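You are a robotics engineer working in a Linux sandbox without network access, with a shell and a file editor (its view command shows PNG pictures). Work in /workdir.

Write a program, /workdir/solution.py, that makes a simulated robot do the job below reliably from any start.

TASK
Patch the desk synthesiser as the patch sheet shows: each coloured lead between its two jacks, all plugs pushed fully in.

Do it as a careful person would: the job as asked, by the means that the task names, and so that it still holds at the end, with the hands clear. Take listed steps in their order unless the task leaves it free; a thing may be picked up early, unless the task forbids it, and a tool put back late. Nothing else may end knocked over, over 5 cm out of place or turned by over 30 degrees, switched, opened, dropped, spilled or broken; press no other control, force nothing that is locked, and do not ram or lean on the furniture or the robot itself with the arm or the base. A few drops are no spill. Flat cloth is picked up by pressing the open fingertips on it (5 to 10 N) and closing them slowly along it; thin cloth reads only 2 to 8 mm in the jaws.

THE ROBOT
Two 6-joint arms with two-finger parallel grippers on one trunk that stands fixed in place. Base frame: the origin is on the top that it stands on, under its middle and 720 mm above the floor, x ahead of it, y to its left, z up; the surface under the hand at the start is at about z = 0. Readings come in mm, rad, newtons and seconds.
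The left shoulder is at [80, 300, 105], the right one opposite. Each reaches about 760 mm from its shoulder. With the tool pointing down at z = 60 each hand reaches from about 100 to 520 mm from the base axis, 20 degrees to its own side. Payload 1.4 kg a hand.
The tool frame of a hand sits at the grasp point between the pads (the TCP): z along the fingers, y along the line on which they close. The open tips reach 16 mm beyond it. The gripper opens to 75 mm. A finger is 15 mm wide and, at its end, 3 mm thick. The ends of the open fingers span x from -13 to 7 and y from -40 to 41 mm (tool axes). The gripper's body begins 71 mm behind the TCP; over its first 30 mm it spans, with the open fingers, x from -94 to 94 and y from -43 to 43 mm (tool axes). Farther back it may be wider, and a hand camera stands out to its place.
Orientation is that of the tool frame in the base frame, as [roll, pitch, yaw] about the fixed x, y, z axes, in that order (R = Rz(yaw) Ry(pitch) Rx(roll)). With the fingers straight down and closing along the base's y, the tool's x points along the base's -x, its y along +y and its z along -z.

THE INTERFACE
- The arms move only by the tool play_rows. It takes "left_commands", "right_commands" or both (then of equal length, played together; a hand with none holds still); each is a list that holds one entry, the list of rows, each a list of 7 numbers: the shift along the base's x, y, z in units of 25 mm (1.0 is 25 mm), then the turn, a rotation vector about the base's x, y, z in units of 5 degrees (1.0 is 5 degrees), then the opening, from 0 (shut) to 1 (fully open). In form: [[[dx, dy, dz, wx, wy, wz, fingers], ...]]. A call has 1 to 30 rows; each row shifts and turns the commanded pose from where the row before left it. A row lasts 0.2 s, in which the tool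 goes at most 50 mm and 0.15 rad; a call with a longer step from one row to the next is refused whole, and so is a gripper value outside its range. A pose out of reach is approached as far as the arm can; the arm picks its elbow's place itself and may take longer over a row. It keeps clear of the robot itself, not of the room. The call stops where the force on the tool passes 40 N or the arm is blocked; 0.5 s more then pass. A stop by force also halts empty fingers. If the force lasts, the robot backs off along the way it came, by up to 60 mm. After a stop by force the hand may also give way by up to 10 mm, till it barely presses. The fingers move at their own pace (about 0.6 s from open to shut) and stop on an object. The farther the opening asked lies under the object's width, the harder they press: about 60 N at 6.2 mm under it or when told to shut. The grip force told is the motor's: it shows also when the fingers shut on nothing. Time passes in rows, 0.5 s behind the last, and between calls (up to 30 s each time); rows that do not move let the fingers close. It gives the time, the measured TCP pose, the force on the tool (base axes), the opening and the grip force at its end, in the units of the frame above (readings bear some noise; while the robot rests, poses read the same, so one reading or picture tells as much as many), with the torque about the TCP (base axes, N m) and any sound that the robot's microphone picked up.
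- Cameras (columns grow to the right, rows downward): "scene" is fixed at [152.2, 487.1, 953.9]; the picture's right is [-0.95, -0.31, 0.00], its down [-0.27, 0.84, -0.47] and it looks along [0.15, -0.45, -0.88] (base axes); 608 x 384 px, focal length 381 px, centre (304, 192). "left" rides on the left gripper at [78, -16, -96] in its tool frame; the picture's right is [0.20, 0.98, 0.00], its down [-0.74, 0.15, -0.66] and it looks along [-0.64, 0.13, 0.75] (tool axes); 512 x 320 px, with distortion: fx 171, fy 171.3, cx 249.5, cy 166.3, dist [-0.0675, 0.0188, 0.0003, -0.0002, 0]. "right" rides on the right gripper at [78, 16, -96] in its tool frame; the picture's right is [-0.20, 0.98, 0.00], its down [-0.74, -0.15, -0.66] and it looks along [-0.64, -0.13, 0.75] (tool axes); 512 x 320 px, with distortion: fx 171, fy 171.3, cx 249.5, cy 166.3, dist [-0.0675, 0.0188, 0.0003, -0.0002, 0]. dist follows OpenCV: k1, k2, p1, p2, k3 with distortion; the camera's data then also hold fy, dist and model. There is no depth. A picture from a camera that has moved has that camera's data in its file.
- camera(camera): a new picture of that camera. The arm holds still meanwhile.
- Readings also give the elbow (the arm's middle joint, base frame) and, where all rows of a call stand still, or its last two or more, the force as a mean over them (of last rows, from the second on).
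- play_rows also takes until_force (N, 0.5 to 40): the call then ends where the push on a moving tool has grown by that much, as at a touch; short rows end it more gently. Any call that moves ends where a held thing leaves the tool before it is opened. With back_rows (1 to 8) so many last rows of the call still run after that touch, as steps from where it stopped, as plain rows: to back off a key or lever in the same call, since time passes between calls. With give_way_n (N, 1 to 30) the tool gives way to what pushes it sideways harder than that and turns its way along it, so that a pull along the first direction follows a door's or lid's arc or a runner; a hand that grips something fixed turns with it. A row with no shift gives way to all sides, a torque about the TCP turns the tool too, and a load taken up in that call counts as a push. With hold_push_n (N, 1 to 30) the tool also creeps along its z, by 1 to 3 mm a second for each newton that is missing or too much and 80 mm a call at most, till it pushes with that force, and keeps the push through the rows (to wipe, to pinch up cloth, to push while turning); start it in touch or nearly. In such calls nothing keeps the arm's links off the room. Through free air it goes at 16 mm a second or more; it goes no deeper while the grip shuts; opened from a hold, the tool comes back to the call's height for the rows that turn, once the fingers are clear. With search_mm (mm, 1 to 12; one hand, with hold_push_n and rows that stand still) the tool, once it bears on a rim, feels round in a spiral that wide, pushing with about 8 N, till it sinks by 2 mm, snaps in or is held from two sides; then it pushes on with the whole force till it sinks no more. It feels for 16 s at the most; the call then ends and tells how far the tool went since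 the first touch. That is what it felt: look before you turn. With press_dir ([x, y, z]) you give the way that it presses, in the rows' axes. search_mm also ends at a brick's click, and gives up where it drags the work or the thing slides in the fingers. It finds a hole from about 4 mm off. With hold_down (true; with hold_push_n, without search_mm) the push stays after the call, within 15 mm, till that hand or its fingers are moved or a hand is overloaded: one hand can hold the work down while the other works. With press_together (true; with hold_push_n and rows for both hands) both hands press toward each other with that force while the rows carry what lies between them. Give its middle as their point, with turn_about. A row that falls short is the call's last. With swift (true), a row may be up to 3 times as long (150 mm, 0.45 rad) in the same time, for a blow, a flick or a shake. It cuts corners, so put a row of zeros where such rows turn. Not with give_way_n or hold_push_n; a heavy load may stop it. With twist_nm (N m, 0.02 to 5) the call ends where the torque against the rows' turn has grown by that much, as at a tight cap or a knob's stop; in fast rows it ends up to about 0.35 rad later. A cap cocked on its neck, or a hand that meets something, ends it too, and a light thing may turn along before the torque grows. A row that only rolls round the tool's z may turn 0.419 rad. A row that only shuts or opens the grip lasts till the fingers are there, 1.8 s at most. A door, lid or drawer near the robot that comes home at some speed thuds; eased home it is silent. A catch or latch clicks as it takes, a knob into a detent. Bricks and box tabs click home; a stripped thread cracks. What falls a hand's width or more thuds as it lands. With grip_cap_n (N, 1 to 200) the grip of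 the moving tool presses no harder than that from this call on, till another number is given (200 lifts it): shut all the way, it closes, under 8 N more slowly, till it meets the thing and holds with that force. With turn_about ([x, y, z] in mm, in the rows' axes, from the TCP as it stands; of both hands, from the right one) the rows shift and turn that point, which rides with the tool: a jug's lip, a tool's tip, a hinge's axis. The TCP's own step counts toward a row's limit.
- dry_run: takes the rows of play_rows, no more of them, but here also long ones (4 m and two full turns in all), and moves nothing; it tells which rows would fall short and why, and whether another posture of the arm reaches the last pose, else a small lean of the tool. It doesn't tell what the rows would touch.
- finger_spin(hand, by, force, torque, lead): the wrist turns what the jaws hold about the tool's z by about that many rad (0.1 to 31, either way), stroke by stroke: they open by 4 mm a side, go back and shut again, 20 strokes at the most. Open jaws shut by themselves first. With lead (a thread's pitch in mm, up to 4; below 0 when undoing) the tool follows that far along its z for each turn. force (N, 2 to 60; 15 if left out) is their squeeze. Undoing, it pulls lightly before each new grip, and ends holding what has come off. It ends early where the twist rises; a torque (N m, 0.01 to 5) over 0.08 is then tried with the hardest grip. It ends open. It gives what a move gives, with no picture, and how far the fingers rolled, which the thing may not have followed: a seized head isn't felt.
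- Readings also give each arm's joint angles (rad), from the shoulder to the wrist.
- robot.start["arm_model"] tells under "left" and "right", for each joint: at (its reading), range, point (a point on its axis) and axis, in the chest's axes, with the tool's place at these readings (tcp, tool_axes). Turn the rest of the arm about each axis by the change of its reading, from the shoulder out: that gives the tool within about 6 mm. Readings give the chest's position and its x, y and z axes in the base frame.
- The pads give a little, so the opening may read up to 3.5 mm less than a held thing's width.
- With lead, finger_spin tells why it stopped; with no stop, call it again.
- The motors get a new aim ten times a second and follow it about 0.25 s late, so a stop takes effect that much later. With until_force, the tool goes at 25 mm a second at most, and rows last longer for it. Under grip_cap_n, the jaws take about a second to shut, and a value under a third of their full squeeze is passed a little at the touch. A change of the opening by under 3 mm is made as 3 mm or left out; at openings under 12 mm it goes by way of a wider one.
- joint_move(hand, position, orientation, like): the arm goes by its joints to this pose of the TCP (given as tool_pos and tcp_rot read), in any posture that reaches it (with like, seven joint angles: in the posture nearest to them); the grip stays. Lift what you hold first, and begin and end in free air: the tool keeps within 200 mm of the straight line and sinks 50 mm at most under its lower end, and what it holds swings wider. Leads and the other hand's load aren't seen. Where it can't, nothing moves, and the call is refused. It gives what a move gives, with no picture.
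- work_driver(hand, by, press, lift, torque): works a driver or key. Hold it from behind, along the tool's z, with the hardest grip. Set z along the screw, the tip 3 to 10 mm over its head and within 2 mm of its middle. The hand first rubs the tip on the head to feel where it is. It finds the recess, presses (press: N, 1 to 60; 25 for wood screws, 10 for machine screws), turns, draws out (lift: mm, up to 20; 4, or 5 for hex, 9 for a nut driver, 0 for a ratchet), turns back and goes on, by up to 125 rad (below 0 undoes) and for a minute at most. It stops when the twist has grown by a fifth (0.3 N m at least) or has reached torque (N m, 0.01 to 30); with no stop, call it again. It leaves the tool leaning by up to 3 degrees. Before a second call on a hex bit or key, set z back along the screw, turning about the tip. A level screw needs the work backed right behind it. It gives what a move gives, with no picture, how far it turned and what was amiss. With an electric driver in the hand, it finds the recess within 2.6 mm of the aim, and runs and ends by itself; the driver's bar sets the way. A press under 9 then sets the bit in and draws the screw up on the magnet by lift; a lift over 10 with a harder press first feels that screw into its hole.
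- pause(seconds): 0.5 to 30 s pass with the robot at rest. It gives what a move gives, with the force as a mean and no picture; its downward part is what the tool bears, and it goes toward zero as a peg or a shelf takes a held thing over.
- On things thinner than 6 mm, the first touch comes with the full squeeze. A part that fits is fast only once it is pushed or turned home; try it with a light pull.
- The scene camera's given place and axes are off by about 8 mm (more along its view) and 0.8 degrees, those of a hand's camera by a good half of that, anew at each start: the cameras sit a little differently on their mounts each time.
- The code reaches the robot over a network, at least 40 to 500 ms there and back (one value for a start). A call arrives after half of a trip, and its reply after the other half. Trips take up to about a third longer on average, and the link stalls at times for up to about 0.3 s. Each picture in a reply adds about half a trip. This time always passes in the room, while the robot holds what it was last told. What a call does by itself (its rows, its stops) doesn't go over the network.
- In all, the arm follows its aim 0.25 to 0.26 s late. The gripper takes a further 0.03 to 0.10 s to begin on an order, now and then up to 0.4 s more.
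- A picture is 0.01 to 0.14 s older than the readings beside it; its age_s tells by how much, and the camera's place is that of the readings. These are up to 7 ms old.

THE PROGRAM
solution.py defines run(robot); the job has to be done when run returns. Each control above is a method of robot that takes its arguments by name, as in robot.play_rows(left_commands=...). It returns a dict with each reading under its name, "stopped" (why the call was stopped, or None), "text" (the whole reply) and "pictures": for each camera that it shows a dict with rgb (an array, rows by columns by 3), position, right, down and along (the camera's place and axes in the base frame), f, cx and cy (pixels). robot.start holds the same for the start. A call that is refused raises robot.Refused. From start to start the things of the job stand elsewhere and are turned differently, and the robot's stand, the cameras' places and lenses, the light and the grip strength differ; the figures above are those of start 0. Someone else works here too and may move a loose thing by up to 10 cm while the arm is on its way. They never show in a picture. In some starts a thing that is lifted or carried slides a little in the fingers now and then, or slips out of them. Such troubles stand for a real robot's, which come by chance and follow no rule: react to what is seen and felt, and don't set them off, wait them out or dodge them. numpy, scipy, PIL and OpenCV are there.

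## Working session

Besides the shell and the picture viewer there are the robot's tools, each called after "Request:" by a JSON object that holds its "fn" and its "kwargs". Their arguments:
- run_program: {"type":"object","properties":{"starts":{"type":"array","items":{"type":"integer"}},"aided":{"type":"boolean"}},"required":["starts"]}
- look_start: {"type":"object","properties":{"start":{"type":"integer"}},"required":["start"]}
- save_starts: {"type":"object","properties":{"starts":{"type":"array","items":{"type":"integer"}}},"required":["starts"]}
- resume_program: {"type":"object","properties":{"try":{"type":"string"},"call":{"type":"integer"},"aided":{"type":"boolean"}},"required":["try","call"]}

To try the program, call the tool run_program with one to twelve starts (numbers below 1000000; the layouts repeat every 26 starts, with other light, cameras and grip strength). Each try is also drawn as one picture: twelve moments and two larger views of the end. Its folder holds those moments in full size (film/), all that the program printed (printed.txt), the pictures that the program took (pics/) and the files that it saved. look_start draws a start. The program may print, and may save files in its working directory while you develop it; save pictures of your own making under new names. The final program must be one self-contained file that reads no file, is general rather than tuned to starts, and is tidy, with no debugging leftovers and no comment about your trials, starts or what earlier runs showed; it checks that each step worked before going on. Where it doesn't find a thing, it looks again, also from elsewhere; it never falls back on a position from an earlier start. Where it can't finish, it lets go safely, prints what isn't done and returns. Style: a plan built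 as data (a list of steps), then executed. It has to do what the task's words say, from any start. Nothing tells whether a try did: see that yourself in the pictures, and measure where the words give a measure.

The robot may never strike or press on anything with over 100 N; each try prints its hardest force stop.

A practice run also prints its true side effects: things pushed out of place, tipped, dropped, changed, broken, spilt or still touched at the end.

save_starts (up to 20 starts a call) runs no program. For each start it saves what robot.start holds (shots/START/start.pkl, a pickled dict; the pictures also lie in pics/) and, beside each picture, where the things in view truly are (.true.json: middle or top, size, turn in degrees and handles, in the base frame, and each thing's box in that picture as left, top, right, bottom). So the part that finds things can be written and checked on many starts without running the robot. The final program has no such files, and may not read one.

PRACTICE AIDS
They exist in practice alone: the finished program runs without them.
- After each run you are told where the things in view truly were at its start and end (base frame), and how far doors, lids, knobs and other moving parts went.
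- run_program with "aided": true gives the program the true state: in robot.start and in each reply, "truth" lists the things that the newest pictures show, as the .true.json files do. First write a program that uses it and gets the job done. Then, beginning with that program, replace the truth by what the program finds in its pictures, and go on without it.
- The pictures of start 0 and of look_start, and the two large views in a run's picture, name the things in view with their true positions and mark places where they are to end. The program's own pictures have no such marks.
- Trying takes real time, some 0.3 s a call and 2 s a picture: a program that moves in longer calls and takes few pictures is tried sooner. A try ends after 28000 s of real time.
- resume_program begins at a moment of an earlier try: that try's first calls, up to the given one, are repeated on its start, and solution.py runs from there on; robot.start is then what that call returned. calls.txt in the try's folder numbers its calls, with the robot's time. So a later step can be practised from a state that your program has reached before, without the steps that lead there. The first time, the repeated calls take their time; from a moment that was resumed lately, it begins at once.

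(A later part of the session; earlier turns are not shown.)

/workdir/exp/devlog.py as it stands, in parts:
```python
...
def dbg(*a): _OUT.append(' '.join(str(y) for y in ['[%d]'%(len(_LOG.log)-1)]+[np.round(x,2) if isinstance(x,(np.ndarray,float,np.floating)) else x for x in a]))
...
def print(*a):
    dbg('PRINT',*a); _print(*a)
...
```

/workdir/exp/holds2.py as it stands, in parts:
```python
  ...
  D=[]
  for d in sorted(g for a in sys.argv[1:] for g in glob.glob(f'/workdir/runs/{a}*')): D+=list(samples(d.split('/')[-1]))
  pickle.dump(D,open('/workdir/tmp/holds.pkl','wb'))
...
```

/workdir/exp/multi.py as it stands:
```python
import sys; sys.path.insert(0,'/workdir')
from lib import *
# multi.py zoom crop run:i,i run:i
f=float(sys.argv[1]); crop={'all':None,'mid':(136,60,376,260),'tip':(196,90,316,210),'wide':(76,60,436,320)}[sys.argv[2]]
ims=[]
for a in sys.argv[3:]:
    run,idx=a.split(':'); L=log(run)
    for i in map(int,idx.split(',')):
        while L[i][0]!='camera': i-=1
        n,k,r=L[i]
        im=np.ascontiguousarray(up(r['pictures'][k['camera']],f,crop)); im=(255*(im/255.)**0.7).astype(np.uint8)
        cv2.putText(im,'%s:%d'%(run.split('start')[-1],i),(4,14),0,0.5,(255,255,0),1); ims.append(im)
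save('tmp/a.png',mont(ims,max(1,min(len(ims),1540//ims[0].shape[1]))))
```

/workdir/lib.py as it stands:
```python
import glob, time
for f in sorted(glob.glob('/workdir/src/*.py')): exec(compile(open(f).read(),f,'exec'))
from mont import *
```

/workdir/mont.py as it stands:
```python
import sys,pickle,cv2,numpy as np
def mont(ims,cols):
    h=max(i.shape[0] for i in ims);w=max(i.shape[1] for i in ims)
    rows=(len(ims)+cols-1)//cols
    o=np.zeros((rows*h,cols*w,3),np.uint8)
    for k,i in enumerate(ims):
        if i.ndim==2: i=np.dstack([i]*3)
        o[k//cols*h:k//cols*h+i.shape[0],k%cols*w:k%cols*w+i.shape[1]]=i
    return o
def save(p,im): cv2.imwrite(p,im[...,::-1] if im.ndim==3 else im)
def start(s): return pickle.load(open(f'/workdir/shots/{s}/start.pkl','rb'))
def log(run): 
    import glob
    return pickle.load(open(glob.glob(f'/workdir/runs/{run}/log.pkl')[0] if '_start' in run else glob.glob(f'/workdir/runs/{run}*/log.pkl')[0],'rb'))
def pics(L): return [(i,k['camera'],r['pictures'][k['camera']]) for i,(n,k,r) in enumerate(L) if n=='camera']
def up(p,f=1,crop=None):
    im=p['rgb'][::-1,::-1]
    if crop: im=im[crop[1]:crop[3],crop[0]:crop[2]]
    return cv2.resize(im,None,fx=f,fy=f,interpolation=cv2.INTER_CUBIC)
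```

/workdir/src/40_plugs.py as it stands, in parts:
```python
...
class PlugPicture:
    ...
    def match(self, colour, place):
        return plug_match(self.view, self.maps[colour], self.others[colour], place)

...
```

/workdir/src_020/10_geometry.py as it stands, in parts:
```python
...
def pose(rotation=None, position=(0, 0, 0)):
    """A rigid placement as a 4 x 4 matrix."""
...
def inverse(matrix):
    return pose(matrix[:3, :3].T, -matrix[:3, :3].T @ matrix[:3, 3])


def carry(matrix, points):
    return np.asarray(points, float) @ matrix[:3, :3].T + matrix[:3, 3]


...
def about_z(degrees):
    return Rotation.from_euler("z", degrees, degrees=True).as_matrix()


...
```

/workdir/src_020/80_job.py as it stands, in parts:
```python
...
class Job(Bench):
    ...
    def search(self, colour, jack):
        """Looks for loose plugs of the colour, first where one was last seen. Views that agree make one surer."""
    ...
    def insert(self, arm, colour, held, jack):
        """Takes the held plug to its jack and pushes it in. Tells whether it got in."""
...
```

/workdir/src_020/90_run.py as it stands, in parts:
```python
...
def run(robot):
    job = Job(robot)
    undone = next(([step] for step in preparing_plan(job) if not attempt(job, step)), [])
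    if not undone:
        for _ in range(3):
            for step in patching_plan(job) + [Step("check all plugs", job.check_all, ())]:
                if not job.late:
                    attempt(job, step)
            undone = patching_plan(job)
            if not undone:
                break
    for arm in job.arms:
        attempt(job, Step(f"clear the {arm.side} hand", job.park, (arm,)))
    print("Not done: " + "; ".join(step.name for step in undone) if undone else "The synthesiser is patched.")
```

View /workdir/tmp/a.png

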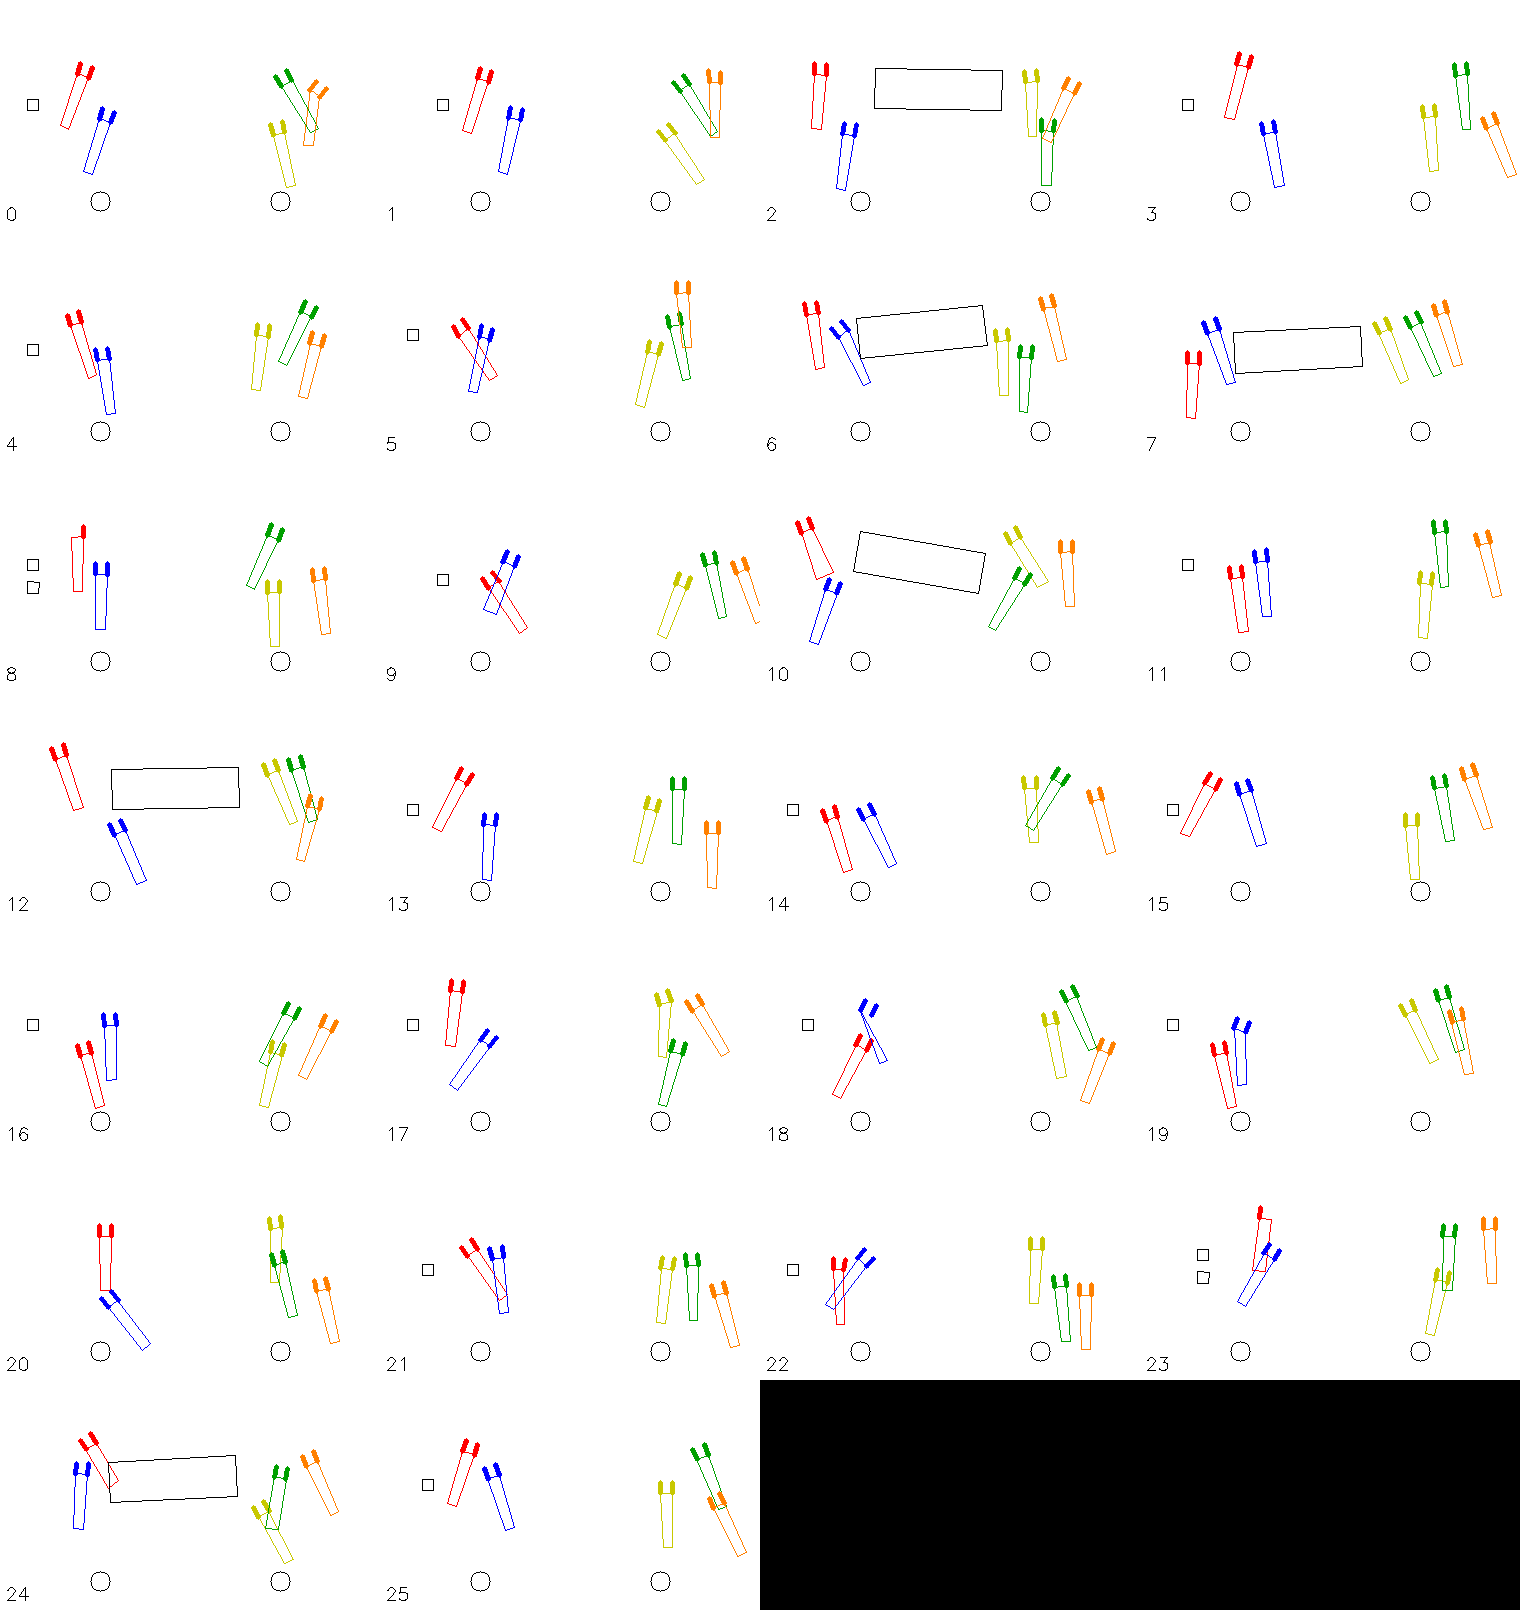

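```bash
cd /workdir && cat > exp/deep.py <<'E'
import sys,re,glob; sys.path.insert(0,'/workdir')
from lib import *
T=[];rows=[]
for d in sorted(glob.glob('/workdir/runs/01[789]_*')+glob.glob('/workdir/runs/02*')):
    try: lines=open(d+'/dbg.txt').read().split('\n')
    except: continue
    cal=[l for l in lines if ' cal ' in l]
    if not cal: continue
    p=[float(x) for x in cal[-1].rsplit('[',1)[1].strip(']\n').split()]
    panel=pose(about_z(p[5]),p[:3]); done=set()
    for i,l in enumerate(lines):
        m=re.match(r'\[(\d+)\] touch (\S+)',l)
        if m: T.append(float(m[2]))
        m=re.match(r'\[(\d+)\] take (\w+) \[(.*?)\] (\S+)',l)
        if m:
            xy=carry(inverse(panel),[*map(float,m[3].split()),0])
            nxt=next((x for x in lines[i+1:] if re.search('PRINT|hold|take',x)),'')
            if m[2] in done and xy[0]>30: rows.append((round(xy[0]),round(xy[1]),d.split('/')[-1],m[1],m[2],nxt[:90]))
            if 'hold' in nxt: done.add(m[2])
T=np.array(T); print(len(T),np.percentile(T,[0,1,5,50,95,98,99,100]),np.sort(T)[-15:])
for r in sorted(rows): print(r)
E
python3 exp/deep.py; cat exp/final.py; cat exp/oor.py; cat exp/dry2.py
```

```text
566 [-3.51  -2.137 -0.775  7.     7.     7.    10.18  54.1  ] [ 7.    7.    7.    7.    7.    7.    7.    7.    9.2  12.   53.36 53.47
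 53.52 53.53 54.1 ]
(30, -413, '018_start24', '232', 'orange', '[243] hold [ 0.16 -0.23] 0.87 10.6')
(31, -244, '018_start21', '61', 'yellow', '[74] hold [0.93 0.34] 0.9 10.6')
(31, 303, '017_start23', '201', 'blue', '[212] hold [-0.85  0.14] 0.78 10.5')
(32, -415, '017_start24', '235', 'orange', '[246] hold [ 0.44 -0.27] 0.89 10.6')
(33, -397, '020_start17', '155', 'orange', '[165] hold [0.14 0.32] 0.84 10.5')
(34, -403, '020_start10', '129', 'orange', '[139] hold [-0.53 -0.26] 0.88 10.6')
(34, 288, '020_start17', '67', 'blue', '[77] hold [0.21 0.12] 0.9 10.5')
(36, 284, '020_start13', '71', 'blue', '[81] hold [-1.24  0.62] 0.88 10.5')
(38, -248, '017_start1', '255', 'green', '[270] hold [3.33 0.48] 0.82 10.6')
(43, -328, '018_start24', '123', 'green', '[134] hold [ 0.08 -1.19] 0.86 10.6')
(43, -293, '018_start12', '128', 'yellow', '[139] hold [ 0.5  -0.33] 0.86 10.6')
(45, -342, '018_start9', '146', 'green', '[157] hold [ 0.34 -0.34] 0.89 10.7')
(46, 332, '017_start24', '195', 'red', '[206] hold [2.47 0.26] 0.78 10.3')
(46, 385, '020_start25', '159', 'red', '[169] hold [-2.25  0.5 ] 0.84 10.4')
(48, 310, '017_start6', '312', 'red', '[323] hold [2.42 0.11] 0.86 10.6')
(49, -339, '017_start9', '156', 'green', '[167] hold [-0.7  -0.39] 0.76 10.4')
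(50, -371, '020_start4', '228', 'green', '[238] hold [ 0.9  -0.14] 0.86 10.4')
(51, -381, '018_start1', '129', 'orange', '[140] hold [ 0.18 -0.33] 0.89 10.6')
(52, -367, '020_start7', '281', 'green', '[291] hold [-0.48 -0.1 ] 0.87 10.3')
(53, -247, '018_start1', '294', 'green', '[313] hold [2.15 0.24] 0.86 10.6')
(54, -318, '017_start21', '162', 'green', '[173] hold [-0.34 -0.36] 0.87 10.4')
(55, -290, '020_start7', '76', 'yellow', '[86] hold [-0.2 -0.1] 0.81 10.6')
(55, 363, '018_start15', '255', 'red', '[266] hold [0.63 0.31] 0.91 10.5')
(56, -381, '017_start1', '103', 'orange', '[114] hold [-1.1  -0.14] 0.78 10.6')
(57, -374, '017_start24', '116', 'green', '[127] hold [ 1.06 -0.04] 0.87 10.6')
(58, 366, '020_start4', '132', 'red', '[142] hold [0.08 0.12] 0.83 10.4')
(61, -337, '017_start5', '328', 'green', '[339] hold [ 1.84 -0.13] 0.85 10.4')
(62, -408, '020_start0', '280', 'orange', '[290] hold [-0.28 -0.01] 0.86 10.2')
(63, -265, '020_start25', '69', 'yellow', '[81] hold [-1.5  0.2] 0.81 10.6')
(64, -281, '020_start19', '126', 'yellow', '[136] hold [ 1.18 -0.03] 0.88 10.4')
(66, -334, '020_start13', '168', 'green', '[178] hold [-0.27 -0.23] 0.85 10.2')
(67, 379, '017_start1', '659', 'red', '[670] hold [-3.62  0.57] 0.77 10.3')
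(70, 535, '018_start15', '114', 'blue', '[119] take blue [217.97 146.28] 53.99 right (False, 28, 0) 5')
(72, -420, '018_start15', '318', 'orange', '[329] hold [-1.02 -0.56] 0.88 10.5')
(72, 240, '017_start6', '203', 'blue', '[219] take blue [240.98 293.79] 71.45 left (False, 14, 0) None')
(75, 365, '017_start12', '275', 'red', '[290] hold [-0.12  0.44] 0.77 10.4')
(77, -296, '020_start20', '495', 'green', '[505] hold [-0.51 -0.17] 0.87 10.4')
(78, -390, '017_start6', '352', 'orange', '[363] hold [-2.06 -1.16] 0.8 10.2')
(78, -360, '017_start23', '145', 'orange', '[156] hold [ 0.1  -0.46] 0.87 10.5')
(79, -271, '017_start18', '235', 'yellow', '[246] hold [ 0.78 -0.23] 0.89 10.3')
(79, 324, '017_start5', '122', 'blue', '[133] hold [-0.17  1.3 ] 0.82 10.6')
(80, 367, '018_start12', '220', 'red', '[235] hold [-0.03  0.26] 0.77 10.4')
(81, 332, '020_start13', '213', 'red', '[223] hold [0.27 0.34] 0.88 10.5')
(84, -402, '018_start7', '449', 'orange', '[461] hold [ 0.09 -0.38] 0.89 10.6')
(84, 368, '020_start17', '267', 'red', '[277] hold [0.15 0.15] 0.92 10.5')
(85, -273, '018_start16', '269', 'green', '[282] hold [-1.37 -0.42] 0.77 10.6')
(86, 364, '020_start0', '220', 'red', '[230] hold [-0.19  0.23] 0.84 10.6')
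(87, 352, '018_start1', '356', 'red', '[367] hold [0.05 0.95] 0.87 10.4')
(88, -314, '020_start0', '159', 'green', '[169] hold [0.31 0.22] 0.81 10.2')
(89, 250, '017_start9', '102', 'blue', '[118] take blue [410.09 237.82] 38.11 left (False, 28.0, 0) 5')
(89, 253, '018_start9', '100', 'blue', '[117] hold [-0.6   0.24] 0.85 10.4')
(92, 268, '018_start21', '134', 'blue', '[147] hold [ 0.1  -0.01] 0.81 10.4')
(93, -351, '018_start7', '400', 'green', '[412] hold [ 0.36 -0.48] 0.87 10.6')
(94, 268, '017_start21', '122', 'blue', '[133] hold [-0.51  0.59] 0.82 10.6')
(101, 296, '020_start22', '66', 'blue', '[76] hold [-0.32  0.05] 0.89 10.6')
(105, -397, '018_start12', '172', 'green', '[187] hold [ 2.15 -0.05] 0.85 10.6')
(106, -399, '017_start12', '229', 'green', '[244] hold [2.57 0.02] 0.85 10.4')
(106, 332, '017_start24', '179', 'red', '[195] take red [384.42 388.33] 62.92 left (False, 28.0, -12) 2')
(111, 230, '018_start7', '340', 'blue', '[344] PRINT blue lead into FILTER IN: the left arm was stopped: stopped in row 6 (left han')
(111, 230, '018_start7', '347', 'blue', '[364] hold [-0.57  0.32] 0.79 10.1')
(113, -349, '020_start16', '211', 'green', '[221] hold [0.71 0.44] 0.79 10.3')
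(113, 329, '017_start9', '118', 'blue', '[129] hold [1.18 0.16] 0.82 10.4')
(114, -246, '018_start14', '118', 'yellow', '[131] hold [-1.32 -0.27] 0.92 10.5')
(125, -430, '017_start10', '229', 'orange', '[240] hold [ 0.14 -0.45] 0.88 10.6')
(125, -401, '020_start19', '219', 'green', '[229] hold [ 0.41 -0.11] 0.88 10.5')
(130, -373, '017_start5', '228', 'orange', '[248] hold [0.01 0.6 ] 0.84 10.3')
(130, 298, '017_start1', '680', 'red', '[691] hold [-3.38  1.16] 0.8 10.4')
(131, 427, '020_start10', '79', 'red', '[90] hold [-1.8   0.32] 0.84 10.4')
(134, -429, '018_start10', '158', 'orange', '[169] hold [-0.25 -0.5 ] 0.89 10.6')
(136, -279, '020_start20', '131', 'yellow', '[141] hold [ 0.69 -0.07] 0.86 10.4')
(137, -313, '020_start10', '321', 'yellow', '[331] hold [ 0.14 -0.23] 0.89 10.4')
(147, -263, '020_start8', '168', 'green', '[176] PRINT green lead into FILTER OUT: the right arm fell short of [312. -41. 105.]')
(152, -266, '018_start10', '200', 'yellow', '[216] take yellow [ 249.51 -145.08] -52.78 left (False, 28, 0) 1')
(154, -264, '017_start10', '267', 'yellow', '[283] take yellow [ 250.26 -144.16] -50.59 left (False, 28.0, 0) 1')
(158, 289, '017_start23', '106', 'red', '[117] hold [-0.63  0.35] 0.87 10.5')
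(161, -300, '017_start18', '113', 'green', '[128] hold [ 1.83 -0.34] 0.84 10.5')
(167, -254, '017_start23', '61', 'green', '[76] hold [ 0.39 -0.02] 0.83 10.5')
(172, 317, '020_start20', '74', 'red', '[84] hold [-0.61  0.39] 0.89 10.4')
(176, -341, '020_start25', '207', 'green', '[217] hold [-1.56 -0.39] 0.81 10.6')
(225, 245, '017_start24', '163', 'red', '[179] take red [444.31 391.14] 59.53 left (False, 14, 0) None')
(225, 246, '018_start24', '184', 'red', '[199] hold [0.91 0.58] 0.84 10.6')
import sys,glob,re; sys.path.insert(0,'/workdir'); sys.path.insert(0,'/workdir/exp')
from lib import *
np.set_printoptions(linewidth=200,suppress=True,precision=1)
# per seating measurement: truth of the plug against its neighbours
for d in sorted(glob.glob(f'/workdir/runs/{sys.argv[1]}*')):
    run=d.split('/')[-1]; L=log(run)
    for line in open(d+'/dbg.txt'):
        m=re.match(r'\[(\d+)\] seating (\d+) \[\s*(\S+)\s+(\S+?)\s*\] (\S+)',line)
        if not m: continue
        i,j,out,sc=int(m[1]),int(m[2]),float(m[3]),float(m[5])
        if not(float(sys.argv[2])<out<float(sys.argv[3]) and sc>.78): continue
        T=L[i][2].get('truth') or []
        s=[t for t in T if t['name']=='desk synthesiser']
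        if not s: print(run,i,j,out,'no synth'); continue
        P=pose(about_z((s[0]['yaw']+180)%180-90),(*s[0]['centre'][:2],0))@pose(None,(-66,0,0))
        q=[(carry(inverse(P),t['centre']),t) for t in T if t['name'].endswith('plug') and t['centre'][2]>24]
        print(run[4:],i,'jack',j,'out',out,'|',*['%d:(%.1f,%.1f,%.0f t%.0f y%.0f)'%(round(5.5-p[1]/32),-11.5-p[0],p[1]-jack_point(round(5.5-p[1]/32))[1],p[2],t['tilt'],t['yaw']-s[0]['yaw']) for p,t in sorted(q,key=lambda a:-a[0][1]) if abs(round(5.5-p[1]/32)-j)<3])
import sys; sys.path.insert(0,'/workdir')
from lib import *
L=log(sys.argv[1])
for i in map(int,sys.argv[2:]):
    n,k,r=L[i]
    print(i,n,[ (kk,np.round(np.array(v)[0].sum(0),2),len(v[0])) for kk,v in k.items() if 'comm' in kk])
    print('   ',r['text'][:900].replace('\n',' | '))
def run(robot):
    import re
    job=Job(robot); job.panel=pose(about_z(3.9),(282,107,0))
    l,a=job.arms
    job.park(l); job.park(a)
    a.fingers=11
    a.travel(hand_pose(250,100,130,0,28))
    for name,park in (('42',hand_pose(265,490,240,40,35)),('15',hand_pose(340,370,300,15,35)),('70',hand_pose(170,550,240,70,35)),('42far',hand_pose(330,530,240,42,35))):
        l.travel(park)
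        for lean in (28,21):
            for roll in (20,30,40,50):
                g=job.panel@jack_place(0,20,roll)@inverse(usual_hold(lean))
                g0=at_height(g,130)
                d=job.panel[:3,0]
                rows=[[*((g0[:3,3]-a.aim[:3,3])/25).tolist(),*(np.degrees(turn_between(a.aim,g0))/5).tolist(),0.15],[*((g[:3,3]-g0[:3,3])/25).tolist(),0,0,0,0.15]]+[[*(-2*d/25).tolist(),0,0,0,0.15]]*28
                r=robot.dry_run(right_commands=[rows])
                m=re.search(r'rows? (\d+)',r['text'])
                k=int(m.group(1)) if m else None
                depth=20-2*(k-2) if k else -36
                gg=job.panel@jack_place(0,depth,roll)@inverse(usual_hold(lean))
                cam=carry(gg@a.told_mount,(0,0,0))-l.chain.points[0]
                print(name,lean,roll,'depth',depth,'cam',np.round(cam),round(math.hypot(*cam[:2])),'room %.2f'%a.chain.room(a.joints_for(gg)),r['text'][:110].replace('\n',' '))
```

```bash
cd /workdir && sed -n 165,200p runs/020_start8/calls.txt | cut -c1-150; python3 - <<'E'
import sys; sys.path.insert(0,'/workdir')
from lib import *
L=log('020_start8')
for i in range(166,184):
    n,k,r=L[i]
    print(i,n,r.get('right_tool_pos'),r.get('right_wrist_force'),[(t['name'],t['centre'],t.get('size'),t['yaw']) for t in r.get('truth') or [] if 'synth' in t['name'] or 'green' in t['name']])
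E
python3 exp/multi.py 1.5 all 020_start8:167,170,181,184
```

```text
165 328.2 s play_rows
166 328.3 s camera
167 331.3 s play_rows
168 331.6 s camera
169 334.4 s play_rows
170 334.5 s camera
171 336.9 s play_rows
172 338.8 s play_rows
173 340.0 s play_rows
174 342.0 s play_rows
175 347.2 s play_rows
176 349.2 s play_rows
177 350.4 s play_rows
178 351.7 s play_rows
179 353.4 s play_rows
180 353.4 s camera
181 355.9 s play_rows
182 356.0 s camera
183 358.5 s play_rows
184 358.6 s camera
185 362.6 s play_rows
186 362.7 s camera
187 365.3 s play_rows
188 367.1 s play_rows
189 368.4 s play_rows
190 372.0 s play_rows
191 374.4 s play_rows
192 375.6 s play_rows
193 377.3 s play_rows
194 379.1 s play_rows
195 379.2 s camera
196 381.6 s play_rows
197 381.7 s camera
198 385.0 s play_rows
199 385.1 s camera
200 387.9 s play_rowsTraceback (most recent call last):
  File "<stdin>", line 6, in <module>
KeyError: 'yaw'
```

View /workdir/tmp/a.png

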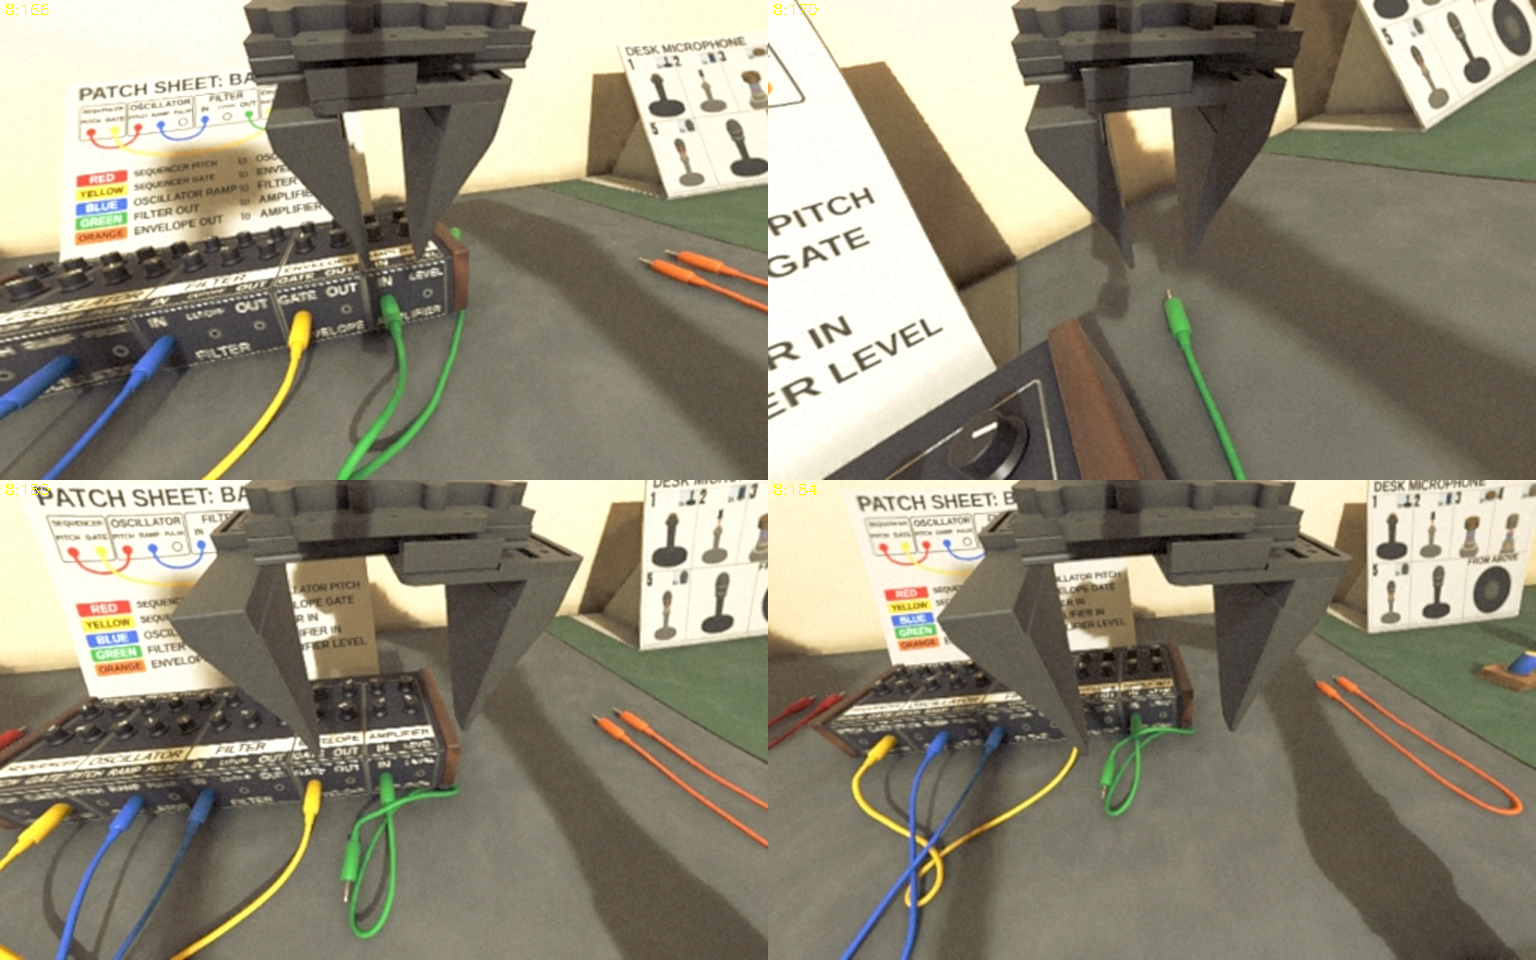

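```bash
cd /workdir && cat > exp/plates.py <<'E'
import sys,re,glob; sys.path.insert(0,'/workdir')
from lib import *
ims=[]
col={'red':(255,0,0),'yellow':(200,200,0),'blue':(0,0,255),'green':(0,160,0),'orange':(255,128,0)}
for d in sorted(sum([glob.glob(f'/workdir/runs/{a}*') for a in sys.argv[1:]],[])):
    run=d.split('/')[-1]
    if 'is patched' not in open(d+'/printed.txt').read(): continue
    L=log(run); last={}
    for n,k,r in L:
        for t in r.get('truth') or []:
            if 'lead' in t['name'] or 'synth' in t['name']: last[t['name']]=t
    im=np.full((200,380,3),255,np.uint8); P=lambda x,y:(int(190-y*.4),int(195-x*.4))
    for n,t in last.items():
        if 'lead' in n: cv2.polylines(im,[np.array([P(*p[:2]) for p in t['corners']])],True,col[n.split()[0]],1)
    for s in (1,-1): cv2.rectangle(im,P(45,s*200),P(115,s*400),(0,0,0))
    cv2.circle(im,P(0,0),18,(0,0,0))
    cv2.putText(im,run,(5,15),0,.5,(0,0,0)); ims.append(im)
save('tmp/a.png',mont(ims,4))
E
python3 exp/plates.py 018 020; ls runs/018_start7/film; grep -rn "touched" runs/*/*.txt | head
```

```text
00_0s.png
01_44s.png
02_98s.png
03_155s.png
04_219s.png
05_308s.png
06_475s.png
07_658s.png
08_859s.png
09_1009s.png
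10_1181s.png
11_1311s.png
```

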